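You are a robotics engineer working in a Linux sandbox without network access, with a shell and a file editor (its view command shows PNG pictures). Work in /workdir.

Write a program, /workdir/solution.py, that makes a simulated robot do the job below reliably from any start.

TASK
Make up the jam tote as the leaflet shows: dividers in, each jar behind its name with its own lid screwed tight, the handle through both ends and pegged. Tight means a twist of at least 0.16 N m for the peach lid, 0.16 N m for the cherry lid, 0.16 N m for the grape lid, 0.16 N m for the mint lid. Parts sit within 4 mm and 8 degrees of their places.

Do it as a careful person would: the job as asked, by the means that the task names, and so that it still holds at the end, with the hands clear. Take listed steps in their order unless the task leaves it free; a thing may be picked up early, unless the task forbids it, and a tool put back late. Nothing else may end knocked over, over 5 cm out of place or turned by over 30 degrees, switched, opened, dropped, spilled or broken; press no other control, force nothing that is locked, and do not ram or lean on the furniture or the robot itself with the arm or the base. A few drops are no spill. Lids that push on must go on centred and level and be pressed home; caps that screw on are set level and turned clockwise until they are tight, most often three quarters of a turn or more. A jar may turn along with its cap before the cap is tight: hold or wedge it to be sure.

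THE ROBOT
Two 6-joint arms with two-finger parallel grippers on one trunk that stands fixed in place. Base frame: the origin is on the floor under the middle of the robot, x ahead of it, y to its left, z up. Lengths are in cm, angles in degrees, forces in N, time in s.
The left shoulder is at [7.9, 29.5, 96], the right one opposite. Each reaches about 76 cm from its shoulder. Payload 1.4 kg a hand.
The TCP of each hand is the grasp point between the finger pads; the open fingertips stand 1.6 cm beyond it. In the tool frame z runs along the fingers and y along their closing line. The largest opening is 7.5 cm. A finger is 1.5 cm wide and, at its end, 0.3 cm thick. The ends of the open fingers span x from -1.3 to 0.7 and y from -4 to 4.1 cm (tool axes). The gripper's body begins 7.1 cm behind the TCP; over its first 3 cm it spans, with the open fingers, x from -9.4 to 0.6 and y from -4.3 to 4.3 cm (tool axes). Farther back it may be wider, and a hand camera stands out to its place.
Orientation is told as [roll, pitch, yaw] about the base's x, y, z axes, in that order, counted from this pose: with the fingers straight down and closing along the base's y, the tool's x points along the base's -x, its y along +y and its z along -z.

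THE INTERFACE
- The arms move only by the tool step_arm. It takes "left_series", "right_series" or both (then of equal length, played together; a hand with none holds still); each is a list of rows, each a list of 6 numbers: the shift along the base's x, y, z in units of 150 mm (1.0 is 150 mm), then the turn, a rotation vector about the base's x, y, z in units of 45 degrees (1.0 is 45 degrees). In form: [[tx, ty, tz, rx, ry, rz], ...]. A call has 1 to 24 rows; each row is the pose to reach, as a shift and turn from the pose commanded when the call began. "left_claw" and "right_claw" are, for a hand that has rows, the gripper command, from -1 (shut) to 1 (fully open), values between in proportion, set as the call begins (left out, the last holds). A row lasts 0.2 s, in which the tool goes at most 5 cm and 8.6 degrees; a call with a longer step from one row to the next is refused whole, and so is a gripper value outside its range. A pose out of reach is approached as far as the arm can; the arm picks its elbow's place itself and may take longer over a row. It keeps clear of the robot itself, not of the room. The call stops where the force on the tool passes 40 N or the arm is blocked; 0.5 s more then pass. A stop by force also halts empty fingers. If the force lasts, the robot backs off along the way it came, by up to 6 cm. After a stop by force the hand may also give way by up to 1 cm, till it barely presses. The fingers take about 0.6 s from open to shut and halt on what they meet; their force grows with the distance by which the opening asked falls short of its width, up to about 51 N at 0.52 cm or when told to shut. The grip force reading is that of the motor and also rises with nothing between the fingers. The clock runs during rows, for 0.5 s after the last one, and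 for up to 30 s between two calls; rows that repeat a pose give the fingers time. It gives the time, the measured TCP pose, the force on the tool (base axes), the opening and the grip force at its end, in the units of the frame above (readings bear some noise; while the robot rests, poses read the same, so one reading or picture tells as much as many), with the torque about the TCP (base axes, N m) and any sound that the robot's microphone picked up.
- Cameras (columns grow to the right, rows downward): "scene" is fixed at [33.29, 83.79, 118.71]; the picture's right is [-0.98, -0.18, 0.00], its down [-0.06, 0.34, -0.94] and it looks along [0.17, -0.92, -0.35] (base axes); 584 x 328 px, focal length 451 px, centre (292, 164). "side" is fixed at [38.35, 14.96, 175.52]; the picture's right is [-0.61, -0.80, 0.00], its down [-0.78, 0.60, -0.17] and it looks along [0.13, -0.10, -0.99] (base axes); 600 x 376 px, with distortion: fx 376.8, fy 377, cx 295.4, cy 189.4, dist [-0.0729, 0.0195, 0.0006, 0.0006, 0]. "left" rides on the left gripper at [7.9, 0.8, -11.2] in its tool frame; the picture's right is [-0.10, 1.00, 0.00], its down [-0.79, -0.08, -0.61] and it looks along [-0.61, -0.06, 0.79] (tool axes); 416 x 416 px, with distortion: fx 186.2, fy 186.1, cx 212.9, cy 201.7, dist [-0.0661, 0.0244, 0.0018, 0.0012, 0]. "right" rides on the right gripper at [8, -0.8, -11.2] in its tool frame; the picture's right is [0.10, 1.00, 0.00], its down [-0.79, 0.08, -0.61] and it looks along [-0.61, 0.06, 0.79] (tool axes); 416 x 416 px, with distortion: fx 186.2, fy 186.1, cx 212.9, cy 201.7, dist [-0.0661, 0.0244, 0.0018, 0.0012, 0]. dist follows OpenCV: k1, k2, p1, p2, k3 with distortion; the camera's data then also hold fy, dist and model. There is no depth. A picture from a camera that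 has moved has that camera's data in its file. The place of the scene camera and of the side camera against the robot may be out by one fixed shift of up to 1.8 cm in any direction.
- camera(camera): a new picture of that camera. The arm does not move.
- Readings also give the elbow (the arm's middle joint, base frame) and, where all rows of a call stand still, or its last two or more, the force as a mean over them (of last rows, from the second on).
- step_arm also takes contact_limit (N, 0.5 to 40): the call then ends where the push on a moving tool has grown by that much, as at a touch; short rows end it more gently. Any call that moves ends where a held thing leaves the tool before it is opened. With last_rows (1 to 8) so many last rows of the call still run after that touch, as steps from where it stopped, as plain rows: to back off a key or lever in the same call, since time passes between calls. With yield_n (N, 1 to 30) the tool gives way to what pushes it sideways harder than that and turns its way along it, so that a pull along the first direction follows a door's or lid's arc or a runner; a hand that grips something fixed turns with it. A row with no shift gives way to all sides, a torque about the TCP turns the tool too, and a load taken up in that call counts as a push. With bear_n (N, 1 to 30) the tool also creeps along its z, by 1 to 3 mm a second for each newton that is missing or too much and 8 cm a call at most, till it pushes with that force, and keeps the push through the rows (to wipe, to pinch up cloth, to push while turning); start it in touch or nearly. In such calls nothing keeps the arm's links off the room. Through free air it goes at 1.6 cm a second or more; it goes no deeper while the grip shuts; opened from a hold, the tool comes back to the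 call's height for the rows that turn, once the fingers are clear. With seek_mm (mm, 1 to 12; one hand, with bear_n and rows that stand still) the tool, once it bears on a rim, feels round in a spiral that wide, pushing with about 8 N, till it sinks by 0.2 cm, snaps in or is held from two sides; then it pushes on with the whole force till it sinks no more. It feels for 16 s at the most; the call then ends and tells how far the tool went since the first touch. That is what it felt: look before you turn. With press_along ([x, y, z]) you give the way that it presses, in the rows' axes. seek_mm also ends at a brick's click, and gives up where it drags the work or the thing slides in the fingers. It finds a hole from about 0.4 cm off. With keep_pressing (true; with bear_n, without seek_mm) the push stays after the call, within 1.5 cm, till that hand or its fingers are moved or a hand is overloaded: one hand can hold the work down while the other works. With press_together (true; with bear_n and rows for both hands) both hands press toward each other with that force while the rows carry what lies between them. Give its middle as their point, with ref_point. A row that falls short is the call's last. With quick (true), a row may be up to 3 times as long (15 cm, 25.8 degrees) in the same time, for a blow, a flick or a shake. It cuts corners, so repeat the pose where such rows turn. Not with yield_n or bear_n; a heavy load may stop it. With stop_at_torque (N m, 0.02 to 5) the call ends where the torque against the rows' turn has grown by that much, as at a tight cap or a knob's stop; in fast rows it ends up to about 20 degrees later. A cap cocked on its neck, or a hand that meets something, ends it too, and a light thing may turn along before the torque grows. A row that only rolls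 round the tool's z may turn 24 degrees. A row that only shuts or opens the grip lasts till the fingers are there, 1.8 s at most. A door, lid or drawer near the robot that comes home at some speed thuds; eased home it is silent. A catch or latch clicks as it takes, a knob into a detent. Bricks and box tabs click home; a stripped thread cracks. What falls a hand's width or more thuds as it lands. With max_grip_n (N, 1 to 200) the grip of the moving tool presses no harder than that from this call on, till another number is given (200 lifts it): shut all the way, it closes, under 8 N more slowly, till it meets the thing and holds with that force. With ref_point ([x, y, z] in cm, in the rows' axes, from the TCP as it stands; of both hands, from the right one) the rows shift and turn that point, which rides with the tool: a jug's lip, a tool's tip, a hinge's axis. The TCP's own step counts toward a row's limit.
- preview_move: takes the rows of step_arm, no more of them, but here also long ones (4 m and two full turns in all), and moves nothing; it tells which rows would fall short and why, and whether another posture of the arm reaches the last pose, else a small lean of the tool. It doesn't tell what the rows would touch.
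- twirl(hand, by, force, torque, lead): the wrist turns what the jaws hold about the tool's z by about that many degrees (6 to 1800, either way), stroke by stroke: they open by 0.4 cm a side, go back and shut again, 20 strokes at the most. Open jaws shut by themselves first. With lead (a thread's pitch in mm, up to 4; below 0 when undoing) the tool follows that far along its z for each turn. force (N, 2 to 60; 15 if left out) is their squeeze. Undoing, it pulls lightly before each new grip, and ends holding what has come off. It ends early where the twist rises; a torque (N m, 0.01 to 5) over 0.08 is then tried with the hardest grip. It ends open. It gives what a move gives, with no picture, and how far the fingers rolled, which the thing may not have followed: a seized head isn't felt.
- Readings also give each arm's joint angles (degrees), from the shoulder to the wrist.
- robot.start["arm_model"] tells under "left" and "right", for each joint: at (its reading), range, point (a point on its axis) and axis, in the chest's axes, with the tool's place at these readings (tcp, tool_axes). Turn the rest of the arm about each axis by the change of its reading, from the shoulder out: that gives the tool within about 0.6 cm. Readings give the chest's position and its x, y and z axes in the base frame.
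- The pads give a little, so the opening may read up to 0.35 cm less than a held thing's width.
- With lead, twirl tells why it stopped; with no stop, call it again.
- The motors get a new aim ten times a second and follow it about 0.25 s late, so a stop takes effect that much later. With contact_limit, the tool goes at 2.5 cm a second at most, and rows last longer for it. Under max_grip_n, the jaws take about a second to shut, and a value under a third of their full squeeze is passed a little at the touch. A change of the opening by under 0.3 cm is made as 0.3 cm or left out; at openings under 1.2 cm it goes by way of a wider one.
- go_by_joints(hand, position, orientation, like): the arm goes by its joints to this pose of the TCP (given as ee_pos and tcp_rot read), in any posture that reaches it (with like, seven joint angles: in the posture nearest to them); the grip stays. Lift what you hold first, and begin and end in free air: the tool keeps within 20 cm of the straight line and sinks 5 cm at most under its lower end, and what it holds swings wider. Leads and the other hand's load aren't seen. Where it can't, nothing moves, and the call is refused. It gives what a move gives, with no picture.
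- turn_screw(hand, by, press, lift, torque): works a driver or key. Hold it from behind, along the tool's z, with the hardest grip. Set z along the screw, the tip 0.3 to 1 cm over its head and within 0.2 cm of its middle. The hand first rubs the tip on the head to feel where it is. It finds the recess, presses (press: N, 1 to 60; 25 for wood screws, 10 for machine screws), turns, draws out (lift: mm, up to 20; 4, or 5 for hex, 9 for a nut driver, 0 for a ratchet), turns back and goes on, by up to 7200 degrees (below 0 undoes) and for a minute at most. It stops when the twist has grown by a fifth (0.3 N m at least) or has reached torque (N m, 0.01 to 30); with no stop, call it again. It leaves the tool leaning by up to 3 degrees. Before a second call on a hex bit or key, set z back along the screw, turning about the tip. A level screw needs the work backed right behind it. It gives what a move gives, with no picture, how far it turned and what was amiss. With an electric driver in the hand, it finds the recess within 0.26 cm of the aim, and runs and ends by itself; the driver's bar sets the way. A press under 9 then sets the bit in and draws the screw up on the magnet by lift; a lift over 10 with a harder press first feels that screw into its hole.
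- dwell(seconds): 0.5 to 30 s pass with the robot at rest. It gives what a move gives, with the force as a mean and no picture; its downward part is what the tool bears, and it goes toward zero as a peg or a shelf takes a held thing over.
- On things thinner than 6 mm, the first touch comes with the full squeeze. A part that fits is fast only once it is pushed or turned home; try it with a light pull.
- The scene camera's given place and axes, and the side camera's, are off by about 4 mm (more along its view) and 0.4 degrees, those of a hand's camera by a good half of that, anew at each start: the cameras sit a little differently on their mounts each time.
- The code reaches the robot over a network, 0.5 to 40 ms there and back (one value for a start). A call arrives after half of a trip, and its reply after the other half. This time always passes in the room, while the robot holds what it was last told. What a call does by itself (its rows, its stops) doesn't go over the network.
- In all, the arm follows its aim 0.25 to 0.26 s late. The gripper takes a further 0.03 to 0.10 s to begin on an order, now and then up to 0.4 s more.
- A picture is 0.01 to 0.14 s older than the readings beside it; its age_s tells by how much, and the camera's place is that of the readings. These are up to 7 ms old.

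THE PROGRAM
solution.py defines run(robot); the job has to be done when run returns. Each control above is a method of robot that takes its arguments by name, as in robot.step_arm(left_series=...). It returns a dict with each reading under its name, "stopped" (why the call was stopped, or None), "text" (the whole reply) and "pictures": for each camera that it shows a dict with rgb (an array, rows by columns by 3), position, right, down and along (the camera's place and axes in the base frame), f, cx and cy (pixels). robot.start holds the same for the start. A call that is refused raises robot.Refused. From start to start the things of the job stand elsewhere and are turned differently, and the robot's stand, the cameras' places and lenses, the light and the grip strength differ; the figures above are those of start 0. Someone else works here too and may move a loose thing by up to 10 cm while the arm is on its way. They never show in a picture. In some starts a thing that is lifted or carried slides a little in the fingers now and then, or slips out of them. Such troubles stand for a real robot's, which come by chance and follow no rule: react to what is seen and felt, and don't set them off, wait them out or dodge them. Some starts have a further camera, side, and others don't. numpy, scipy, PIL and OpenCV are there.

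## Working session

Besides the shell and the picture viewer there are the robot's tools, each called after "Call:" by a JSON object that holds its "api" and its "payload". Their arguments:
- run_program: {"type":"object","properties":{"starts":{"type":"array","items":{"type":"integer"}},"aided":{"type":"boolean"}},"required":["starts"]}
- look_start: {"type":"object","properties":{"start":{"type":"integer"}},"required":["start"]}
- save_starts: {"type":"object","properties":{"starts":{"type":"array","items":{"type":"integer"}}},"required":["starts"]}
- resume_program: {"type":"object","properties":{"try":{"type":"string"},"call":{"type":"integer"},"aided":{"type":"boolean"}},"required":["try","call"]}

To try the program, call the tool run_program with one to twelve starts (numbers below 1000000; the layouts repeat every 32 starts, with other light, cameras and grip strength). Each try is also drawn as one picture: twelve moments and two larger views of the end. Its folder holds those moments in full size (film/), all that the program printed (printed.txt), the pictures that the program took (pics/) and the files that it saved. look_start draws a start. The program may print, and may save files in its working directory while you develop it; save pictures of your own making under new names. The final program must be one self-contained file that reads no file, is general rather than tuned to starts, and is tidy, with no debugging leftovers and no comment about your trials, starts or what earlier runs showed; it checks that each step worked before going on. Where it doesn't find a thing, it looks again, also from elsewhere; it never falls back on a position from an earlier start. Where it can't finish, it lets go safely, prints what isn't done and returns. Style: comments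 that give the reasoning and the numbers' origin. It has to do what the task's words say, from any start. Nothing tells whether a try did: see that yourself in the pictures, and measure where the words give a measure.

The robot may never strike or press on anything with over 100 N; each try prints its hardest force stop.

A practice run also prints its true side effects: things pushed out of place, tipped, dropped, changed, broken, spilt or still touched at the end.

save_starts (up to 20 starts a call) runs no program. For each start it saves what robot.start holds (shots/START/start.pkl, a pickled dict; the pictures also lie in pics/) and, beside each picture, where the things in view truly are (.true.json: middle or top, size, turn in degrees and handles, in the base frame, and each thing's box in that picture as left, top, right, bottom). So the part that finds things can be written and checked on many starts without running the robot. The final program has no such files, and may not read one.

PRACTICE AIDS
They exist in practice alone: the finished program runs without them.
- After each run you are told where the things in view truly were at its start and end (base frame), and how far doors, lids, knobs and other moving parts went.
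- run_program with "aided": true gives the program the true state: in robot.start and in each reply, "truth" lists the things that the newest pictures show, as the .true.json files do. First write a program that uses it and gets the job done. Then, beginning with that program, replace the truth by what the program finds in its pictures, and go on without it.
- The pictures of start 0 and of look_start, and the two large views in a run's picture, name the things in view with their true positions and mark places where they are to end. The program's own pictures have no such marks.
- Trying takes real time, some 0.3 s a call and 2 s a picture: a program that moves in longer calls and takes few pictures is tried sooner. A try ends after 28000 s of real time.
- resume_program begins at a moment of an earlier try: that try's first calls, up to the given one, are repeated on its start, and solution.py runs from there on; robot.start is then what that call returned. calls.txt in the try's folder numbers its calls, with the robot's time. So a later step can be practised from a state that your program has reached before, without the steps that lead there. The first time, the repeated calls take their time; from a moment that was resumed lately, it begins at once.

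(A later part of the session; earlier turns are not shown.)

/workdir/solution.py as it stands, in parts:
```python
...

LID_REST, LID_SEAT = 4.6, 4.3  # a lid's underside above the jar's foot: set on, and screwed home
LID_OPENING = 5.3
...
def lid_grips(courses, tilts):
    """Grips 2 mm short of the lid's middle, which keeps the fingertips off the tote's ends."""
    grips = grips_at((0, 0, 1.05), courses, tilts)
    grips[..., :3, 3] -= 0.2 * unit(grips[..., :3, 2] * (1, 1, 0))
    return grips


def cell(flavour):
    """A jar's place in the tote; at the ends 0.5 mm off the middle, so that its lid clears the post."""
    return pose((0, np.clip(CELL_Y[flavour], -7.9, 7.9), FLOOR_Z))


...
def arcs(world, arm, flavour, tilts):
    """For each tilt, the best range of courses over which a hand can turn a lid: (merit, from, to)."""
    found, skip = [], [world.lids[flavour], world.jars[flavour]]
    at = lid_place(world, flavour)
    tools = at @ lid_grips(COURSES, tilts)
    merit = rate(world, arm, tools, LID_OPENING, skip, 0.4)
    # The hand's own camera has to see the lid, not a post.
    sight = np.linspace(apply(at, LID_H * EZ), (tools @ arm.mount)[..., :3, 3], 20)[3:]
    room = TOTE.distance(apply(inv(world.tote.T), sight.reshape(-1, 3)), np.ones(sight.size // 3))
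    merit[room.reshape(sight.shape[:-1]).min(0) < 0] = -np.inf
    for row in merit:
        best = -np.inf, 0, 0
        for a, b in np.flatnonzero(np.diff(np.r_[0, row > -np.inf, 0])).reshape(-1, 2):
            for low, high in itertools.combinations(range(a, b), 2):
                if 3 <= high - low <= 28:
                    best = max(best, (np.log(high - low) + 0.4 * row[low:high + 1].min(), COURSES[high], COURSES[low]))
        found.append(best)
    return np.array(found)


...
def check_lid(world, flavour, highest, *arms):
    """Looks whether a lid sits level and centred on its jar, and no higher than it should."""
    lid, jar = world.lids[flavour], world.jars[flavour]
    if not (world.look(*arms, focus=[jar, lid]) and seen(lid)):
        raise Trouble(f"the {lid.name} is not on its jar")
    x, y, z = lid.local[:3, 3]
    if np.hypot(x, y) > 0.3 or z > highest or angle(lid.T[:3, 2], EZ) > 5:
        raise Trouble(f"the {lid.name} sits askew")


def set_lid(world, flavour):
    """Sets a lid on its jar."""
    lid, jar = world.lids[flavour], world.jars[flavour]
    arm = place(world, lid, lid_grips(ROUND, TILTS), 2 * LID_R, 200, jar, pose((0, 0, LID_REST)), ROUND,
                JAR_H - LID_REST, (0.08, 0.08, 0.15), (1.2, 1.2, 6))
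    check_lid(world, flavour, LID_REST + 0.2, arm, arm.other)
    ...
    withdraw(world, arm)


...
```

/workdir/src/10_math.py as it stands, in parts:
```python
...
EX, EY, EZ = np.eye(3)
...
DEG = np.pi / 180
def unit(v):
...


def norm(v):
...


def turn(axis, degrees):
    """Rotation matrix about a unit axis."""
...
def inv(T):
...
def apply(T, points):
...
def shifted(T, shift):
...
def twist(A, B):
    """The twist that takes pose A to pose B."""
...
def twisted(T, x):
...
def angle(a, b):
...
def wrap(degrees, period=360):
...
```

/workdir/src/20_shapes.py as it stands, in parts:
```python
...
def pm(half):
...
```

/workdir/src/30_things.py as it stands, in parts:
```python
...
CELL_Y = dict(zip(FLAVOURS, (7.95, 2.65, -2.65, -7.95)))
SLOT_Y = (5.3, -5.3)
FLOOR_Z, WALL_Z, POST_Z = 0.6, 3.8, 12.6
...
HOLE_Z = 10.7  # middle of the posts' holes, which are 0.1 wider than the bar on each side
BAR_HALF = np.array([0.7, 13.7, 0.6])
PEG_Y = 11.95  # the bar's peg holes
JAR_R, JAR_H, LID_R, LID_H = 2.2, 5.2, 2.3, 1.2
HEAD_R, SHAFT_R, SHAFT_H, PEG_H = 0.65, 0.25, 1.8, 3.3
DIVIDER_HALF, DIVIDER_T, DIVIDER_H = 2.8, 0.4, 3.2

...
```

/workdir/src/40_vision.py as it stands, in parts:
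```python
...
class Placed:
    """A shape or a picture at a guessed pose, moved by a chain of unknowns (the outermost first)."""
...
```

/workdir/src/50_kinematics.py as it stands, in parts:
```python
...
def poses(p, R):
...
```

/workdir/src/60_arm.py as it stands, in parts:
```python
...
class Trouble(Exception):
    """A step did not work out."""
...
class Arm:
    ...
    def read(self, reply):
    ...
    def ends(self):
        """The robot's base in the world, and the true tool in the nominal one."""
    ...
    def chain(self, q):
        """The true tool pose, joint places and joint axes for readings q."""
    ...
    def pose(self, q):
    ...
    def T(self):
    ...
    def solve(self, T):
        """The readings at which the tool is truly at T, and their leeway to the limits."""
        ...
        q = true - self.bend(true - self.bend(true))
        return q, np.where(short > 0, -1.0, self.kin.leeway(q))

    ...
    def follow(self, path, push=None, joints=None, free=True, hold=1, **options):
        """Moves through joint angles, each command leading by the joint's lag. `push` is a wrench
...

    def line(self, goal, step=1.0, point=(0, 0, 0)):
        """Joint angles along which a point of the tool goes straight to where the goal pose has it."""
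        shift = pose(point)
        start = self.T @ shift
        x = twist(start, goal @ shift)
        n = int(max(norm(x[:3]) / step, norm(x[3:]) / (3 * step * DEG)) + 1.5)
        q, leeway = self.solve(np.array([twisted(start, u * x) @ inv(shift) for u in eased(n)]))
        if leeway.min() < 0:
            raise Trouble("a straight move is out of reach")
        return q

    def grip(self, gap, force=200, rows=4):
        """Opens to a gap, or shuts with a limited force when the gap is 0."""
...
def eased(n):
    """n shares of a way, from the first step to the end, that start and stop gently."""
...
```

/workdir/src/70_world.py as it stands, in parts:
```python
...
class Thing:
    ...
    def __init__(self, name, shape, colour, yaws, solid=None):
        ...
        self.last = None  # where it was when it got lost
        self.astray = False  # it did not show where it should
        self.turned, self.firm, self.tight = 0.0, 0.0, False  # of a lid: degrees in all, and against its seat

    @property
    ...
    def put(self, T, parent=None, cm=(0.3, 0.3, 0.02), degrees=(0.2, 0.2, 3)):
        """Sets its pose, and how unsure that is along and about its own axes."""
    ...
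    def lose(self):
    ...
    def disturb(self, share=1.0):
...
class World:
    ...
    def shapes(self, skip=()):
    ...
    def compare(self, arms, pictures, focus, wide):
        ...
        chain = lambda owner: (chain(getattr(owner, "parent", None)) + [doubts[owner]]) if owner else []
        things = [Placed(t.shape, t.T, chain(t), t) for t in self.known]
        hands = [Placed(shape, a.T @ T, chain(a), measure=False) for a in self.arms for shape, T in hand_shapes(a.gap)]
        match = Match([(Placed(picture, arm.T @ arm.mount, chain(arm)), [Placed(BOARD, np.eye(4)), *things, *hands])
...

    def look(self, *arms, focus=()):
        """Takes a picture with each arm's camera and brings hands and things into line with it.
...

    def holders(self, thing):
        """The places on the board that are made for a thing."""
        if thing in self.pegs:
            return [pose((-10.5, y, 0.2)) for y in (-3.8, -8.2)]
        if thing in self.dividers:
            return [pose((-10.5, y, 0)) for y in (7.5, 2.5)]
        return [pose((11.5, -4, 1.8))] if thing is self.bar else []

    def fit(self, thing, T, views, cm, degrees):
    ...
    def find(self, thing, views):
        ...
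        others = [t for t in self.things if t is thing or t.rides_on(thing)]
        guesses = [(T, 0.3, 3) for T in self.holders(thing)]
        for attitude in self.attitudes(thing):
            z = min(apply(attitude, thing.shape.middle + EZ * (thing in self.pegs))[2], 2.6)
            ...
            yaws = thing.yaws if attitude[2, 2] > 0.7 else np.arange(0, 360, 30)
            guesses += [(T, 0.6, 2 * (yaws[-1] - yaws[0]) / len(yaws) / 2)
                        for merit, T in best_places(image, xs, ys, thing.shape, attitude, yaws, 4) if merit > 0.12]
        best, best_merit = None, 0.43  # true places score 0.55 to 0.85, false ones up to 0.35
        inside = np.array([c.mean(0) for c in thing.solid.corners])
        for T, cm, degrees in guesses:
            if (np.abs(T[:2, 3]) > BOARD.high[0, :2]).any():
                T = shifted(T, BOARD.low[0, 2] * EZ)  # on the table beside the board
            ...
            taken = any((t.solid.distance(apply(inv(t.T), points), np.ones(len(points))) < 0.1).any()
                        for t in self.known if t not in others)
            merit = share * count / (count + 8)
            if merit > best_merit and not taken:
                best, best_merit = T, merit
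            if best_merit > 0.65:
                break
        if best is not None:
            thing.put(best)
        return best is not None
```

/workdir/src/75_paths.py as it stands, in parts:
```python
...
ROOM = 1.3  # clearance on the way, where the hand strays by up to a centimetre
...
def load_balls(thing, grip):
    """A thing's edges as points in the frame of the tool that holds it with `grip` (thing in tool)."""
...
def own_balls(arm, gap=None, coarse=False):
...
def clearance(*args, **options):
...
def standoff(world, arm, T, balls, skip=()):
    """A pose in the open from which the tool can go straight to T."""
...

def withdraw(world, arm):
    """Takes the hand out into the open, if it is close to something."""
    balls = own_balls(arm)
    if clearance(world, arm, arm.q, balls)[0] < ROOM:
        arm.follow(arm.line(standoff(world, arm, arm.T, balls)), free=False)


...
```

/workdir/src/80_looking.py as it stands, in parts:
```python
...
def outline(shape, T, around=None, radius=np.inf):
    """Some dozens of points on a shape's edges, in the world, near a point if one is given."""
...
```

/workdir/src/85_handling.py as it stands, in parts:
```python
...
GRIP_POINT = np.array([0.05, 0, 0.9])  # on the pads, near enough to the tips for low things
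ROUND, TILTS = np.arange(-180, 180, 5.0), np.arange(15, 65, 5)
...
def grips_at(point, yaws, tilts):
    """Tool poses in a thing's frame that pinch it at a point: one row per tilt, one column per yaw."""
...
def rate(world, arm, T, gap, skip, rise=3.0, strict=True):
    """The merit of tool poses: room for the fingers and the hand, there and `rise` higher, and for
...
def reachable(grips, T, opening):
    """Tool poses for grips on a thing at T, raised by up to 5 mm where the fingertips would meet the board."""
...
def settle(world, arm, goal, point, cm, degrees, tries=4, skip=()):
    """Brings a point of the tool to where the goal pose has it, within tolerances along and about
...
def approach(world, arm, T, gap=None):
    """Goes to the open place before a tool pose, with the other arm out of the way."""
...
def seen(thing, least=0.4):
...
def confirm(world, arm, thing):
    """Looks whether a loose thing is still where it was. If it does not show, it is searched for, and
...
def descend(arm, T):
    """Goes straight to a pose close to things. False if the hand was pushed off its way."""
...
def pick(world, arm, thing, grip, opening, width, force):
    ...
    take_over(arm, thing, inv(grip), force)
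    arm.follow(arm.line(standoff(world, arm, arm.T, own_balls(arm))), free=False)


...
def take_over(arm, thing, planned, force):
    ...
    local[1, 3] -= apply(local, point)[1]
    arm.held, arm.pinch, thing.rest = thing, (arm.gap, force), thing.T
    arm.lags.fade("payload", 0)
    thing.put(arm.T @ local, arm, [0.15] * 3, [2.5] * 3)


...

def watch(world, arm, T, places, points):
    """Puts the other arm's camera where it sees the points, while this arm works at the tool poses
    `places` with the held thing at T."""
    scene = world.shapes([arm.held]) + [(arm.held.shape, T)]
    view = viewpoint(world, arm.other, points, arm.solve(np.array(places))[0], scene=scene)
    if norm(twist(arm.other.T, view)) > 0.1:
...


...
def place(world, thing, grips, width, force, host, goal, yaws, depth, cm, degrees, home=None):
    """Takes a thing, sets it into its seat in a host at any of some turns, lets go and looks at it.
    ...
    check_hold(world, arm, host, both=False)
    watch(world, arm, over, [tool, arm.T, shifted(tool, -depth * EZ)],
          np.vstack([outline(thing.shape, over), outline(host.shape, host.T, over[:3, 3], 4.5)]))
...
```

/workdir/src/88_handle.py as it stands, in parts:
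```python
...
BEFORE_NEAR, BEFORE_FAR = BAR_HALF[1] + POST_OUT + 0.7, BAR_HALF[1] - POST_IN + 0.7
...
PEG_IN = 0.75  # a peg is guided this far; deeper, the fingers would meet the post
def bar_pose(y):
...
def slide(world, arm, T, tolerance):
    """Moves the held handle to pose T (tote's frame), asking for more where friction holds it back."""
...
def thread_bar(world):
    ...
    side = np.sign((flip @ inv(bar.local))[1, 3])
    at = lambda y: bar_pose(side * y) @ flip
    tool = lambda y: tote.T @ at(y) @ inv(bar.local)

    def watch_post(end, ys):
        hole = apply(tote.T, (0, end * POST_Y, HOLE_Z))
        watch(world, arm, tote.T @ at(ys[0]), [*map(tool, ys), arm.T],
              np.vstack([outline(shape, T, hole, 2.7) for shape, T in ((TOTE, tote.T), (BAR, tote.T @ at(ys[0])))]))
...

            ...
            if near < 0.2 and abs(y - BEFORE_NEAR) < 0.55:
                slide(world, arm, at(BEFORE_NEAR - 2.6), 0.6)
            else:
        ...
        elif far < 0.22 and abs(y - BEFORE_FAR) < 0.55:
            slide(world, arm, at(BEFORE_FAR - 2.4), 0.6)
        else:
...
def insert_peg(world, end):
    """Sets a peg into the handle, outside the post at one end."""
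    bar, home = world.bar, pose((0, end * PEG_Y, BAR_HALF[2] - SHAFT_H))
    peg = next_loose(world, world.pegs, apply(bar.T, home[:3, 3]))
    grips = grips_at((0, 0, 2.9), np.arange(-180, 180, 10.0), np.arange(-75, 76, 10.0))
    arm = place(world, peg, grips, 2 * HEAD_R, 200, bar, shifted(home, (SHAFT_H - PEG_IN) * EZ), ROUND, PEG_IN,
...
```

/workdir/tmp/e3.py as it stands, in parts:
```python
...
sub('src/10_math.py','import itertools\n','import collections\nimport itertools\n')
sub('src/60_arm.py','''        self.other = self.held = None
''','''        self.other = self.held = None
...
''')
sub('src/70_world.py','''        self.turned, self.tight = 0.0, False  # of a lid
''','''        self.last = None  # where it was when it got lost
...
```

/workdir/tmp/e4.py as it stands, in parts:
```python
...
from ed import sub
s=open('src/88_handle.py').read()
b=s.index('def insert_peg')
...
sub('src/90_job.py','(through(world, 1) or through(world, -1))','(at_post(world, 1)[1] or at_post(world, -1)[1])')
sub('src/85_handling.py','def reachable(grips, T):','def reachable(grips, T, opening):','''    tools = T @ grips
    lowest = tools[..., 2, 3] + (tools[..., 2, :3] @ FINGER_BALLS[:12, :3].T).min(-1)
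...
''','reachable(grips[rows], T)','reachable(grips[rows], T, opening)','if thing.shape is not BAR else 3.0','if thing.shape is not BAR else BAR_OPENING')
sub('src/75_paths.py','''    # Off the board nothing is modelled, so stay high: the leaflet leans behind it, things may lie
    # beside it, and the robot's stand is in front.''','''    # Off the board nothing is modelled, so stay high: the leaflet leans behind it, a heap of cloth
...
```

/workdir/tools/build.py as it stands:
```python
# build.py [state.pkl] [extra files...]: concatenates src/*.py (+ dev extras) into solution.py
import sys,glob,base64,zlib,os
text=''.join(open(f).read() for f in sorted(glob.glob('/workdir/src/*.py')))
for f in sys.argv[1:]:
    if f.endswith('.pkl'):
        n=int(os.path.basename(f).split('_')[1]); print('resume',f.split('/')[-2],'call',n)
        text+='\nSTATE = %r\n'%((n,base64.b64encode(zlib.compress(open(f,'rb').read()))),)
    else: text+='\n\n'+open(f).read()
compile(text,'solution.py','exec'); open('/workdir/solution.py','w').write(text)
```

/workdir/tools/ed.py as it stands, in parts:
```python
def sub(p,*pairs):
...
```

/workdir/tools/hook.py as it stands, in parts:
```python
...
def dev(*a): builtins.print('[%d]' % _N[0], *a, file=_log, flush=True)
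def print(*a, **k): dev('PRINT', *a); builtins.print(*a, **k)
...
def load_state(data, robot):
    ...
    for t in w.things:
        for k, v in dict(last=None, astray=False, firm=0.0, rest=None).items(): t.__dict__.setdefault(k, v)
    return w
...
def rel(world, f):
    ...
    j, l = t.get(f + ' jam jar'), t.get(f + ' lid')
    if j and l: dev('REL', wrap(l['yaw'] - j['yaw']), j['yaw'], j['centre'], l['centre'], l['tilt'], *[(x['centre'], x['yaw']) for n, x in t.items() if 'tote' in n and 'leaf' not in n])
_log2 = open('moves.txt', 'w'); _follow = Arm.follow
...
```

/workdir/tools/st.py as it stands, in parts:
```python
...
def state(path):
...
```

View /workdir/tmp/m.png

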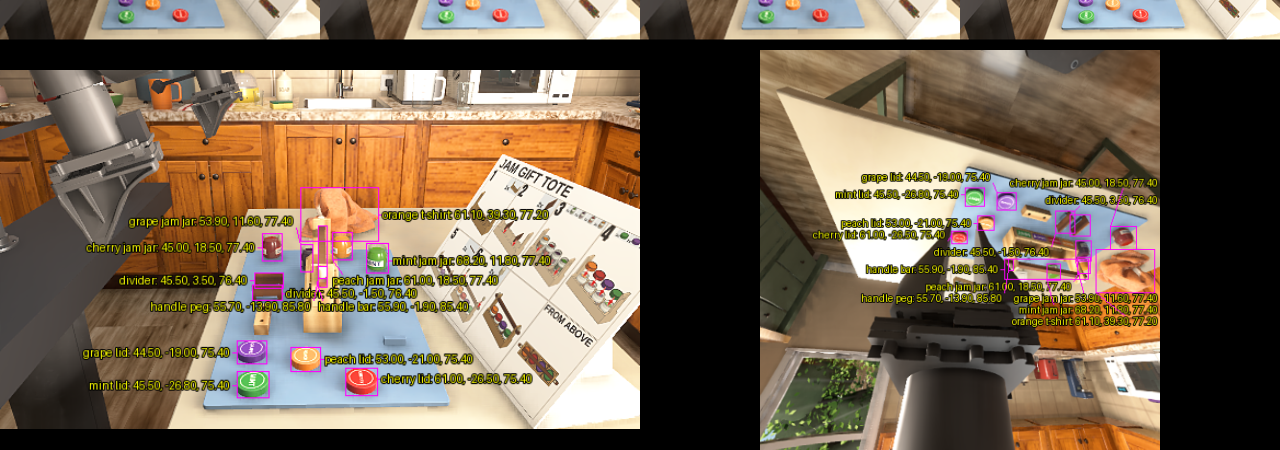

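```bash
cd /workdir; cat tools/ed.py; cat tools/st.py; cat tools/variant.py
cat > tmp/e1.py <<'E'
import sys; sys.path.insert(0,'tools')
from ed import sub
sub('src/60_arm.py',
'''        return q, np.where(short > 0, -1.0, self.kin.leeway(q))''',
'''        return q, np.where(short > 0, -90.0, self.kin.leeway(q))''',
'''    def line(self, goal, step=1.0, point=(0, 0, 0)):
        """Joint angles along which a point of the tool goes straight to where the goal pose has it."""
        shift = pose(point)
        start = self.T @ shift
        x = twist(start, goal @ shift)
        n = int(max(norm(x[:3]) / step, norm(x[3:]) / (3 * step * DEG)) + 1.5)
        q, leeway = self.solve(np.array([twisted(start, u * x) @ inv(shift) for u in eased(n)]))
        if leeway.min() < 0:
            raise Trouble("a straight move is out of reach")
        return q
''',
'''    def line(self, goal, step=1.0):
        """Joint angles along which the tool goes straight to a pose, or as far as it can toward it."""
        start = self.T
        x = twist(start, goal)
        n = int(max(norm(x[:3]) / step, norm(x[3:]) / (3 * step * DEG)) + 1.5)
        q, leeway = self.solve(np.array([twisted(start, u * x) for u in eased(n)]))
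        within = np.logical_and.accumulate(leeway > min(self.kin.leeway(self.q), 0) - 3)
        return q[within] if within[0] else self.q[None]
''')
sub('src/75_paths.py',
'''    """Takes the hand out into the open, if it is close to something."""
    balls = own_balls(arm)
    if clearance(world, arm, arm.q, balls)[0] < ROOM:
        arm.follow(arm.line(standoff(world, arm, arm.T, balls)), free=False)
''',
'''    """Takes the hand out into the open, if it is close to something. A held thing is first lifted
    straight out of whatever it sits in."""
    if arm.held:
        ups = np.arange(0, 4.5, 0.3)
        q = arm.solve(poses(arm.T[:3, 3] + np.outer(ups, EZ), arm.T[:3, :3]))[0]
        room = clearance(world, arm, q, load_balls(arm.held, arm.held.local), others=[], reach=0.35)
        if room.argmax():
            arm.follow(arm.line(shifted(arm.T, (ups[room.argmax()] + 0.3) * EZ), 0.6), free=False)
    balls = own_balls(arm)
    if clearance(world, arm, arm.q, balls, others=[])[0] < ROOM:
        arm.follow(arm.line(standoff(world, arm, arm.T, balls)), free=False)
''')
sub('src/85_handling.py',
'''    arm.follow(arm.line(standoff(world, arm, arm.T, own_balls(arm))), free=False)
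''','''    withdraw(world, arm)
''')
sub('src/70_world.py',
'''        things = [Placed(t.shape, t.T, chain(t), t) for t in self.known]
''','''        capped = [lid.parent for lid in self.lids.values()]  # a lid shows far better than its jar
        things = [Placed(t.shape, t.T, chain(t), t, t not in capped) for t in self.known]
''')
sub('src/88_handle.py',
'''                slide(world, arm, at(BEFORE_NEAR - 2.6), 0.6)''','''                slide(world, arm, at(BEFORE_NEAR - 1.8), 0.4)''',
'''            slide(world, arm, at(BEFORE_FAR - 2.4), 0.6)''','''            slide(world, arm, at(BEFORE_FAR - 1.8), 0.4)''',
'''    at = lambda y: bar_pose(side * y) @ flip
''','''    at = lambda y: shifted(bar_pose(side * y), 0.06 * EZ) @ flip  # a sliding hand sags by that much
''')
E
python3 tmp/e1.py; grep -n "point=\|line(" src/*.py | grep -v "self.line\|s.line\|outline" 
```

```text
def sub(p,*pairs):
    s=open('/workdir/'+p).read()
    for a,b in zip(pairs[::2],pairs[1::2]):
        assert s.count(a)==1,(p,a,s.count(a)); s=s.replace(a,b)
    open('/workdir/'+p,'w').write(s)
exec(open('/workdir/tools/dev.py').read())
import types
os.chdir('/workdir/tmp'); sys.path.insert(0,'/workdir')
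h=open('/workdir/tools/hook.py').read(); exec(h[h.index('_CLS = '):h.index('_run = run')].replace('_W[0] = w','pass')); os.chdir('/workdir')
def state(path):
    return load_state(open(glob.glob(path)[0],'rb').read(),None)
# variant.py "start:regex" ... -> tmp/x_var.py, which limits to_do() to matching steps for those starts (0..31)
import sys,pickle
V={}
for a in sys.argv[1:]:
    ss,r=a.split(':',1)
    for s in ss.split(','):
        st=pickle.load(open(f'/workdir/shots/{s}/start.pkl','rb')); V[tuple(list(st['left_ee_pos'])+list(st['right_ee_pos']))]=r
open('/workdir/tmp/x_var.py','w').write('''import re
_V=%r
_to_do=to_do
def to_do(world):
    st=world.robot.start; k=np.r_[st['left_ee_pos'],st['right_ee_pos']]
    r=_V[min(_V,key=lambda v: norm(k-v))]
    return [s for s in _to_do(world) if re.search(r,s[0])]
'''%V)
src/20_shapes.py:23:    def line(self, a, b):
src/20_shapes.py:53:        a = np.linspace(0, 2 * np.pi, int(2 * np.pi * radius / EDGE_STEP + 0.37), endpoint=False)
src/60_arm.py:226:    def line(self, goal, step=1.0):
src/75_paths.py:139:            arm.follow(arm.line(shifted(arm.T, (ups[room.argmax()] + 0.3) * EZ), 0.6), free=False)
src/75_paths.py:142:        arm.follow(arm.line(standoff(world, arm, arm.T, balls)), free=False)
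src/85_handling.py:129:    arm.follow(arm.line(T, 0.8), hold=2)
src/85_handling.py:291:        arm.follow(arm.line(aim, 0.6), push=np.r_[0, 0, -force * (extra > 0), 0, 0, 0], free=False, hold=2)
src/88_handle.py:47:        arm.follow(arm.line(goal @ pose(extra * EY) @ inv(bar.local), 0.6), free=False, hold=2)
```

```bash
cd /workdir; cat > tmp/e2.py <<'E'
import sys; sys.path.insert(0,'tools')
from ed import sub
sub('src/60_arm.py',
'''    def line(self, goal, step=1.0):
        """Joint angles along which the tool goes straight to a pose, or as far as it can toward it."""
        start = self.T
        x = twist(start, goal)
        n = int(max(norm(x[:3]) / step, norm(x[3:]) / (3 * step * DEG)) + 1.5)
        q, leeway = self.solve(np.array([twisted(start, u * x) for u in eased(n)]))
''','''    def line(self, goal, step=1.0, point=(0, 0, 0)):
        """Joint angles that take the tool to a pose, or as far toward it as the arm reaches, while
        a point of the tool goes straight."""
        shift = pose(point)
        start = self.T @ shift
        x = twist(start, goal @ shift)
        n = int(max(norm(x[:3]) / step, norm(x[3:]) / (3 * step * DEG)) + 1.5)
        q, leeway = self.solve(np.array([twisted(start, u * x) @ inv(shift) for u in eased(n)]))
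''')
sub('src/85_handling.py',
'''def watch(world, arm, T, places, points):
    """Puts the other arm's camera where it sees the points, while this arm works at the tool poses
    `places` with the held thing at T."""
    scene = world.shapes([arm.held]) + [(arm.held.shape, T)]
''','''def watch(world, arm, places, points):
    """Puts the other arm's camera where it sees the points while this arm's tool is at the first
    of some poses, and where it is clear of all of them."""
    scene = world.shapes([arm.held]) + ([(arm.held.shape, places[0] @ arm.held.local)] if arm.held else [])
''',
'''    watch(world, arm, over, [tool,''','''    watch(world, arm, [tool,''')
sub('src/88_handle.py','''watch(world, arm, tote.T @ at(ys[0]), [*map''','''watch(world, arm, [*map''')
sub('src/70_world.py','''        self.turned, self.firm, self.tight = 0.0, 0.0, False  # of a lid: degrees in all, and against its seat
''','''        self.turned, self.tight = 0.0, False  # of a lid: the degrees made since it was set on
''')
E
python3 tmp/e2.py
cat > src/87_lids.py <<'E'


# ---------------------------------------------------------------- lids
# No hand can reach the tote with its fingers upright, and the posts and neighbours leave little
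# room, so a lid is turned in strokes, the slanted hand swinging round it. Fingers cannot get at a jar
# in its cell; pressing it on the tote's floor holds it, with about 0.012 N m for each newton. The
# torque reading is too rough to tell 0.16 N m, so the press sets the twist: once the lid is home, it
# tightens until the jar turns along, at about 0.27 N m.

LID_REST, LID_SEAT = 4.6, 4.3  # a lid's underside above the jar's foot: set on, and screwed home
LID_OPENING = 5.3
# The press (N) by the degrees made: light while the thread catches, hard from just before its end at 270.
PRESSES = (0, 45, 220, 260), (8, 13, 13, 23)
FULL_TURN = 390  # 270 of thread and 30 of tightening, with a quarter more for the jar's creeping along
COURSES = np.arange(-180, 180, 2.5)


def lid_grips(courses, tilts):
    """Grips 2 mm short of the lid's middle, which keeps the fingertips off the tote's ends."""
    grips = grips_at((0, 0, 1.05), courses, tilts)
    grips[..., :3, 3] -= 0.2 * unit(grips[..., :3, 2] * (1, 1, 0))
    return grips


def cell(flavour):
    """A jar's place in the tote; at the ends 0.5 mm off the middle, so that its lid clears the post."""
    return pose((0, np.clip(CELL_Y[flavour], -7.9, 7.9), FLOOR_Z))


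def arcs(world, arm, flavour):
    """For each tilt, the best range of courses over which a hand can turn a lid: (merit, from, to)."""
    found, skip = [], [world.lids[flavour], world.jars[flavour]]
    at = pose(apply(world.tote.T @ cell(flavour), LID_SEAT * EZ))
    for row in rate(world, arm, at @ lid_grips(COURSES, TILTS), LID_OPENING, skip, 0.4):
        best = -np.inf, 0, 0
        for a, b in np.flatnonzero(np.diff(np.r_[0, row > -np.inf, 0])).reshape(-1, 2):
            for low, high in itertools.combinations(range(a, b), 2):
                if 3 <= high - low <= 28:
                    best = max(best, (np.log(high - low) + 0.4 * row[low:high + 1].min(), COURSES[high], COURSES[low]))
        found.append(best)
    return np.array(found)


def check_lid(world, flavour):
    """Looks with both cameras whether a lid sits level and centred on its jar, and gives its height."""
    lid, jar = world.lids[flavour], world.jars[flavour]
    for _ in range(2):
        jar.disturb()
        lid.disturb()
        if world.look(*world.arms, focus=[jar, lid]) and seen(lid, 0.3):
            break
    else:
        lid.lose()
        raise Trouble(f"the {lid.name} does not show on its jar")
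    if lid.local[2, 3] > LID_REST + 0.2 or angle(lid.T[:3, 2], EZ) > 5:
        lid.put(lid.T, None, [0.1] * 3, [2] * 3)
        raise Trouble(f"the {lid.name} sits askew")
    return lid.local[2, 3]


def set_lid(world, flavour):
    """Sets a lid on its jar."""
    lid, jar = world.lids[flavour], world.jars[flavour]
    arm = place(world, lid, lid_grips(ROUND, TILTS), 2 * LID_R, 200, jar, pose((0, 0, LID_REST)), ROUND,
                JAR_H - LID_REST, (0.08, 0.08, 0.15), (1.2, 1.2, 6))
    lid.turned = 0.0
    withdraw(world, arm)
    lid.put(jar.T @ pose((0, 0, check_lid(world, flavour))), jar, (0.02, 0.02, 0.05), [0.3] * 3)


class Turner:
    """A hand at work on the lid of a jar in the tote, over the arc that suits best."""

    def __init__(self, world, flavour):
        self.world, self.flavour = world, flavour
        self.lid, self.jar = world.lids[flavour], world.jars[flavour]
        options = np.array([arcs(world, arm, flavour) for arm in world.arms])
        which, row = np.unravel_index(options[..., 0].argmax(), options.shape[:2])
        merit, self.start, self.end = options[which, row]
        if merit == -np.inf:
            raise Trouble(f"no room to turn the {self.lid.name}")
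        self.arm, self.tilt = world.arms[which], TILTS[row]
        self.centre = inv(lid_grips([0], [self.tilt])[0, 0])[:3, 3]  # the lid's, in the tool frame

    def offset(self):
        """From the middle of the cell to the lid, seen from above."""
        return (self.lid.T - self.world.tote.T @ cell(self.flavour))[:3, 3] * (1, 1, 0)

    def tool(self, course, follow=1):
        """The tool's pose on a course. Across the fingers it aims at the middle of the cell, so that
        shutting centres the jar; along them it follows the lid, or else aims at the middle too."""
        ahead, offset = turn(EZ, course)[:, 0], self.offset()
        return pose(self.lid.T[:3, 3] - offset + follow * ahead * (ahead @ offset)) @ lid_grips([course], [self.tilt])[0, 0]

    def straddle(self):
        """Brings the open fingers round the lid, and the other hand's camera to watch."""
        world, arm = self.world, self.arm
        approach(world, arm, self.tool(self.start), LID_OPENING)
        if not confirm(world, arm, world.tote):
            approach(world, arm, self.tool(self.start), LID_OPENING)
        watch(world, arm, [*map(self.tool, np.linspace(self.start, self.end, 4)), arm.T], outline(self.lid.shape, self.lid.T))
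        check_lid(world, self.flavour)
        if not descend(arm, self.tool(self.start)):
            raise Trouble(f"the fingers met something by the {self.lid.name}")

    def swing(self, course):
        """Takes the open fingers round the lid to a course, and looks. Gives the lid's height."""
        self.arm.follow(self.arm.line(self.tool(course), 1.3, self.centre), hold=2)
        return check_lid(self.world, self.flavour)

    def pinch(self, course):
        if not settle(self.world, self.arm, self.tool(course), GRIP_POINT, (0.25, 0.25, 0.2), (3, 3, 5), 5, [self.jar]):
            raise Trouble(f"the fingers do not get round the {self.lid.name}")
        self.arm.grip(0)
        if abs(self.arm.gap - 2 * LID_R) > 0.45:
            raise Trouble(f"the fingers missed the {self.lid.name}")

    def release(self):
        tote = self.world.tote
        self.arm.grip(LID_OPENING)
        self.jar.put(tote.T @ cell(self.flavour), tote, (0.15, 0.15, 0.01), [0.2] * 3)
        tote.disturb(0.3)

    def stroke(self):
        """Bears down on the gripped lid, turns it clockwise and eases off, all in one move, since an
        arm that comes to rest under a hard press reports that it is blocked."""
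        arm, before = self.arm, self.arm.T
        q = arm.line(self.tool(self.end, 0), 1.3, self.centre)
        force = np.interp(self.lid.turned, *PRESSES) * np.r_[0.6, 1, np.ones(len(q)), 0.6, 0.2, 0]
        q = np.vstack([arm.q, arm.q, q, q[[-1] * 3]])
        down = -np.outer(force, EZ)
        arm.follow(q, push=np.c_[down, np.cross(arm.pose(q)[:, :3, :3] @ self.centre, down) / 100])
        made = -twist(before, arm.T)[5] / DEG
        if made < 0.3 * (self.start - self.end):
            raise Trouble(f"the {self.lid.name} does not turn")
        self.lid.turned += made


def screw_lid(world, flavour):
    """Runs a lid down its thread and tightens it, then shoves the jar to the middle of its cell."""
    turner = Turner(world, flavour)
    turner.straddle()
    lid, height = turner.lid, check_lid(world, flavour)
    dev('turner', flavour, turner.arm.side, turner.tilt, turner.start, turner.end)
    while lid.turned < FULL_TURN or height > LID_SEAT + 0.13:
        if lid.turned > 2 * FULL_TURN:
            raise Trouble(f"the {lid.name} does not go down its thread")
        turner.pinch(turner.start)
        turner.stroke()
        turner.release()
        height = turner.swing(turner.start)
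        dev('stroke total %.0f z %.2f' % (lid.turned, height), turner.offset()[:2], lid.support, rel(world, flavour))
    for course in (turner.start, turner.end) * 2:
        if norm(turner.offset()) < 0.25:
            break
        turner.swing(course)
        turner.pinch(course)
        turner.release()
        check_lid(world, flavour)
        dev('centred', turner.offset()[:2], rel(world, flavour))
    lid.tight = True
    withdraw(world, turner.arm)
E
python3 - <<'E'
import sys; sys.path.insert(0,'/workdir/tools')
from ed import sub
sub('tools/hook.py',"""    if j and l: dev('REL', wrap(l['yaw'] - j['yaw']), j['yaw'], j['centre'], l['centre'], l['tilt'], *[(x['centre'], x['yaw']) for n, x in t.items() if 'tote' in n and 'leaf' not in n])""",
"""    if j and l: return 'REL %s %s %s %s %s %s' % (wrap(l['yaw'] - j['yaw']), j['yaw'], j['centre'], l['centre'][2], l['tilt'], [(x['centre'], x['yaw']) for n, x in t.items() if 'tote' in n and 'leaf' not in n])""")
E
grep -n "course(\|lid_place\|swings(" src/*.py
```

```text
(no output)
```

```bash
cd /workdir; cat > tmp/e3.py <<'E'
import sys; sys.path.insert(0,'tools')
from ed import sub
sub('src/70_world.py',
'''    def holders(self, thing):
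        """The places on the board that are made for a thing."""
        if thing in self.pegs:
            return [pose((-10.5, y, 0.2)) for y in (-3.8, -8.2)]
        if thing in self.dividers:
            return [pose((-10.5, y, 0)) for y in (7.5, 2.5)]
        return [pose((11.5, -4, 1.8))] if thing is self.bar else []
''','''    def seats(self, thing):
        """The places that are made for a thing, on the board and in the tote, as (host, position)."""
        tote, flavour = self.tote, thing.name.split()[0]
        if thing in self.pegs:
            seats = [(None, (-10.5, y, 0.2)) for y in (-3.8, -8.2)] + [(self.bar, (0, y, PEG_Z)) for y in pm(PEG_Y)]
        elif thing in self.dividers:
            seats = [(None, (-10.5, y, 0)) for y in (7.5, 2.5)] + [(tote, (0, y, FLOOR_Z)) for y in SLOT_Y]
        elif thing is self.bar:
            seats = [(None, (11.5, -4, 1.8)), (tote, (0, 0, HOLE_Z - 0.1))]
        elif thing in self.jars.values():
            seats = [(tote, (0, CELL_Y[flavour], FLOOR_Z))]
        else:
            seats = [] if thing is tote else [(self.jars[flavour], (0, 0, z)) for z in (LID_REST, LID_SEAT)]
        return [(host, p) for host, p in seats if host is None or thing.handled and host.local is not None]
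''',
'''        guesses = [(T, 0.3, 3) for T in self.holders(thing)]
''','''        guesses = [(host.T @ pose(p) if host else pose(p), 0.3, 3, host) for host, p in self.seats(thing)]
''',
'''            guesses += [(T, 0.6, 2 * (yaws[-1] - yaws[0]) / len(yaws) / 2)
''','''            guesses += [(T, 0.6, (yaws[-1] - yaws[0]) / len(yaws), None)
''',
'''        for T, cm, degrees in guesses:
''','''        for T, cm, degrees, host in guesses:
''',
'''                        for t in self.known if t not in others)
            merit = share * count / (count + 8)
            if merit > best_merit and not taken:
                best, best_merit = T, merit
''','''                        for t in self.known if t not in others and t is not host)
            merit = share * count / (count + 8)
            if merit > best_merit and not taken:
                best, best_merit = (T, host), merit
''',
'''            thing.put(best)
''','''            thing.put(*best)
''',
'''        self.astray = False  # it did not show where it should
''','''        self.astray = False  # it did not show where it should
        self.handled = False  # only then may it be in the tote
''')
sub('src/85_handling.py','''    arm.held, arm.pinch, thing.rest = thing, (arm.gap, force), thing.T
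''','''    arm.held, arm.pinch, thing.rest, thing.handled = thing, (arm.gap, force), thing.T, True
''')
sub('src/30_things.py','''DIVIDER_HALF, DIVIDER_T''','''LID_REST, LID_SEAT = 4.6, 4.3  # a lid's underside above the jar's foot: set on, and screwed home
PEG_Z = BAR_HALF[2] - SHAFT_H  # a peg's tip below the bar's axis, when its head rests on the bar
DIVIDER_HALF, DIVIDER_T''')
sub('src/87_lids.py','''LID_REST, LID_SEAT = 4.6, 4.3  # a lid's underside above the jar's foot: set on, and screwed home
''','')
sub('src/88_handle.py','BAR_HALF[2] - SHAFT_H))','PEG_Z))')
sub('tools/hook.py',"dict(last=None, astray=False, firm=0.0, rest=None)","dict(last=None, astray=False, handled=False, rest=None)")
E
python3 tmp/e3.py; grep -n "holders" src/*.py tools/*.py | head; for s in 9 11; do grep -v "a straight move\|\] F \|settle\|look True" runs/032_start$s/dev.txt | cut -c1-170 | tail -22 | head -12; done
cat > tmp/t_peg.py <<'E'
exec(open('/workdir/tools/st.py').read())
for s in (9,11):
    w=state(f'runs/032_start{s}/state_*_end.pkl')
    for p in w.pegs:
        print(s,p.T[:3,3],p.T[:3,2],p.parent and p.parent.name)
        if p.parent: continue
        yaws,tilts=np.arange(-180,180,10.),np.arange(-75,76,10.)
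        grips=grips_at((0,0,2.9),yaws,tilts)
        for arm in w.arms:
            here=rate(w,arm,reachable(grips,p.T,3.1),3.1,[p])
            print(arm.side,'here',np.isfinite(here).sum(1))
            for end in (1,-1):
                g=w.bar.T@pose((0,end*PEG_Y,PEG_Z+SHAFT_H-PEG_IN))
                print('  there',end,np.isfinite(rate(w,arm,g@grips,2.1,[p],1.35)).sum(1))
E
OMP_NUM_THREADS=1 python3 tmp/t_peg.py
```

```text
[63] bar -1.0 near 0.06 far 0.14 y 0.03 [ 0.07 -0.   -0.07 -0.26 -0.36 -0.06] 1.67 [-3.   0.1 -1.4]
[67] verify handle [-0.   -0.02 -0.14] 0.34520320325317844 (0.9217867839209664, 357)
[67] STATE put-the-handle-through-both-ends
[69] travel calls 2 0.0s right at [-24.4 -27.2  26.2] course 10 tilt 15 q [ -3. -95.  88.  85.  -3. -11.] err [ 0.03 -0.08 -0.06]
[70] travel calls 1 0.0s left at [10.3  11.05 10.97] course -60 tilt 46 q [-17. -29.  34.  40.  23.  36.] err [-0.35 -0.13 -0.19]
[73] travel calls 2 0.2s left at [-24.4  36.8  26.2] course -10 tilt 15 q [  7. -98.  89.  82.   4.  14.] err [ 0.   -0.04 -0.01]
[75] travel calls 2 0.1s right at [-11.02  -1.66   6.92] course 29 tilt 22 q [ 32. -50.  75.  45.   3.   4.] err [0.06 0.05 0.07]
[76] PRINT Trouble (peg the handle's left end): the peg is out of reach
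[78] travel calls 1 0.0s right at [-4.65 -0.01 10.92] course 12 tilt 40 q [ 35. -49.  69.  38.  21.  15.] err [-0.    0.01 -0.08]
[79] recover calls 3 1.1s 
[79] PRINT Trouble (peg the handle's left end): the peg is out of reach
[80] recover calls 1 0.8s 
[86] travel calls 2 0.1s left at [ 1.41 19.39 19.14] course 26 tilt 28 q [-14. -49.  46.  64.  -2. -40.] err [ 0.06 -0.02  0.02]
[92] dipped [-0.01  0.09  0.08  0.27  0.66 -0.27] 0.75
[92] set_in calls 6 0.9s 
[93] press_home calls 1 0.0s (np.True_, array([ 0.05, -0.05, -0.01,  0.02, -0.15, -0.05]))
[97] verify peg [-0.02 -0.01  0.08] 0.6938586613014142 (0.7988012584800742, 36)
[97] STATE peg-the-handles-left-end
[97] PRINT Trouble (peg the handle's right end): the peg is out of reach
[98] travel calls 1 0.0s right at [-1.8  -0.64 15.03] course 42 tilt 42 q [ 21. -48.  58.  45. -26.  -8.] err [-0.04  0.08  0.09]
[99] recover calls 2 0.9s 
[99] PRINT Trouble (peg the handle's right end): the peg is out of reach
[100] recover calls 1 0.8s 
[100] PRINT Trouble (peg the handle's right end): the peg is out of reach
9 [-8.64 -8.31 -0.  ] [ 0.03 -0.    1.  ] None
left here [0 0 0 0 0 0 0 0 0 0 0 8 9 8 4 3]
  there 1 [0 1 1 1 1 0 0 0 0 0 0 3 2 3 2 1]
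  there -1 [0 0 0 0 0 0 0 0 0 0 0 0 0 2 3 4]
right here [ 0  0  0  1  6  7  7 10  9 11 22 18 18 14  5  3]
  there 1 [0 0 0 0 0 0 0 0 0 0 0 0 0 2 3 3]
  there -1 [1 1 1 1 1 1 0 0 0 0 1 2 3 3 2 3]
9 [-8.99 -3.03  0.68] [ 1.   -0.03 -0.  ] None
left here [0 0 0 0 0 0 0 0 0 0 0 0 0 0 0 0]
  there 1 [0 1 1 1 1 0 0 0 0 0 0 3 2 3 2 1]
  there -1 [0 0 0 0 0 0 0 0 0 0 0 0 0 2 3 4]
right here [0 0 0 0 0 0 0 0 0 0 0 0 0 0 0 0]
  there 1 [0 0 0 0 0 0 0 0 0 0 0 0 0 2 3 3]
  there -1 [1 1 1 1 1 1 0 0 0 0 1 2 3 3 2 3]
11 [-0.13 12.03  9.39] [-0. -0.  1.] handle
11 [ -8.38 -10.64   0.66] [ 0.85  0.53 -0.  ] None
left here [0 0 0 0 0 0 0 0 0 0 0 0 0 0 0 0]
  there 1 [0 1 1 1 1 0 0 0 0 0 0 2 3 3 2 3]
  there -1 [0 0 0 0 0 0 0 0 0 0 0 0 0 0 1 3]
right here [0 0 0 0 0 0 0 0 0 0 0 0 0 0 0 0]
  there 1 [0 0 0 0 0 0 0 0 0 0 0 0 1 4 3 4]
  there -1 [0 1 2 2 1 1 1 0 0 0 1 2 2 2 1 1]
```

```bash
cd /workdir; python3 - <<'E'
import json,glob
for s in (4,5,8,9,11,14,18,21):
    d=json.load(open(glob.glob(f'shots/{s}/pics/*scene.true.json')[0]))
    d=d if isinstance(d,list) else d.get('things',d)
    tote=[t for t in d if t['name']=='wooden tote'][0]
    print(s,tote['centre'],[(t['centre'],t.get('yaw'),t.get('tilt'),t.get('size')) for t in d if 'peg' in t['name']])
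E
ls runs/032_start9/look00[67]*; python3 tools/mont.py tmp/m.png 0.75 2 0,0,832,600 runs/032_start9/look0076.jpg runs/032_start9/look0079.jpg runs/032_start5/look0060.jpg runs/032_start5/look0066.jpg 2>&1 | tail -1
```

```text
4 [56.0, -4.0, 81.1] [([45.2, -6.1, 76.6], -98.0, 1, [1.3, 1.3, 3.3]), ([45.5, -12.2, 76.6], -90.0, 0, [1.3, 1.3, 3.3])]
runs/032_start9/look0063.jpg
runs/032_start9/look0067.jpg
runs/032_start9/look0071.jpg
runs/032_start9/look0076.jpg
runs/032_start9/look0079.jpgTraceback (most recent call last):
  File "<stdin>", line 5, in <module>
IndexError: list index out of range
```

View /workdir/tmp/m.png

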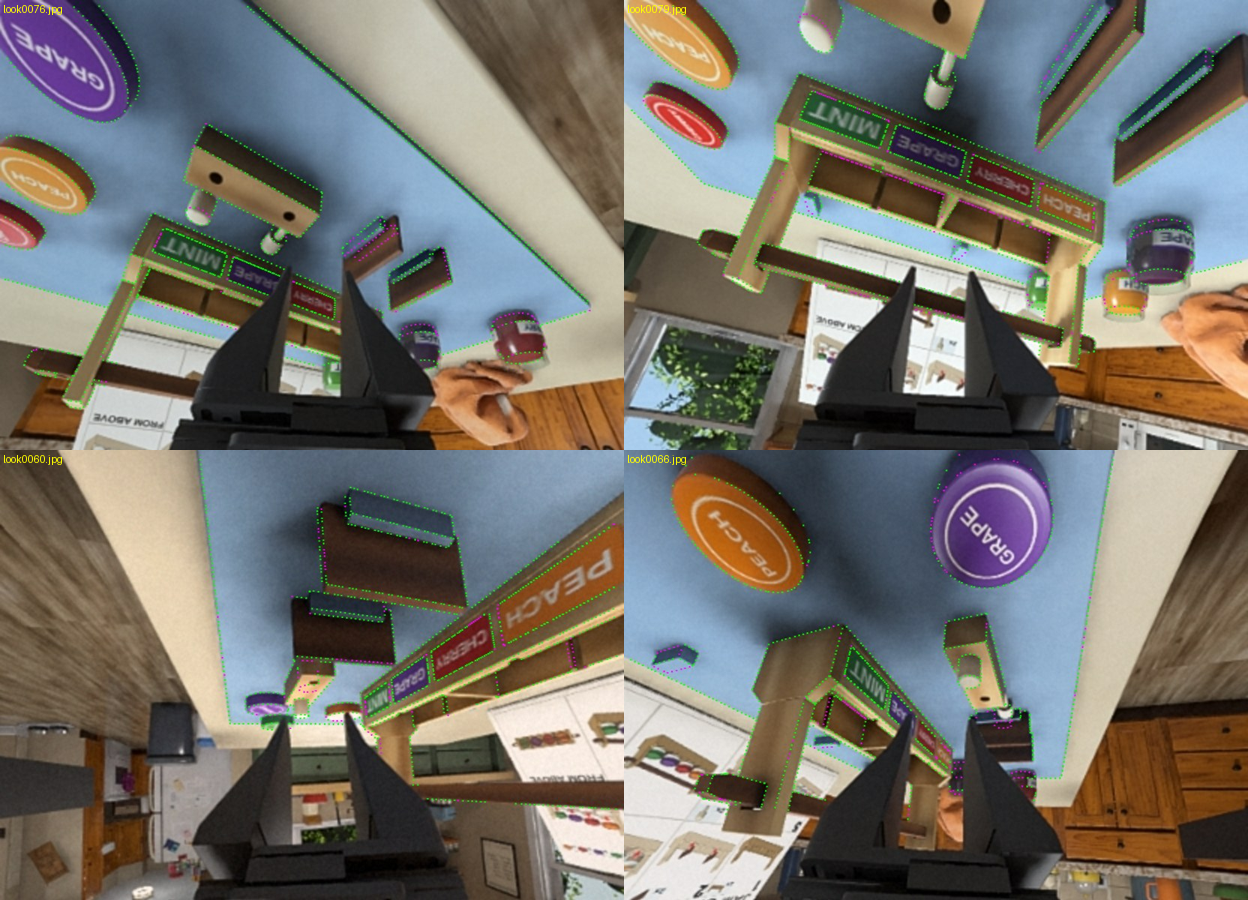

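```bash
cd /workdir; python3 - <<'E'
import sys; sys.path.insert(0,'/workdir/tools')
from ed import sub
sub('src/88_handle.py','np.arange(-75, 76, 10.0))','np.arange(-165, 166, 10.0))')
E
python3 tools/build.py tools/hook.py; python3 -c "import ast;ast.parse(open('solution.py').read())"; sed -i 's/np.arange(-75,76,10.)/np.arange(-165,166,10.)/' tmp/t_peg.py;  OMP_NUM_THREADS=1 python3 tmp/t_peg.py | grep here | grep -v there
```

```text
left here [0 0 0 0 0 0 0 0 0 0 0 0 0 0 0 0 0 0 0 0 8 9 8 4 3 0 0 0 0 0 0 0 0 0]
right here [ 0  0  0  0  0  0  0  0  0  0  0  0  1  6  7  7 10  9 11 22 18 18 14  5  3  0  0  0  0  0  0  0  0  0]
left here [0 0 0 0 0 0 0 0 0 0 0 0 0 0 0 0 0 0 0 0 0 0 0 0 0 0 0 0 0 1 1 0 0 0]
right here [0 0 0 0 0 0 0 0 0 0 0 0 0 0 0 0 0 0 0 0 0 0 0 0 0 0 0 0 0 1 1 0 0 0]
left here [0 0 0 0 0 0 0 0 0 0 0 0 0 0 0 0 0 0 0 0 0 0 0 0 0 0 0 0 0 0 0 0 0 0]
right here [0 0 0 0 0 0 0 0 0 0 0 0 0 0 0 0 0 0 0 0 0 0 0 0 0 0 0 0 0 0 1 0 0 0]
```

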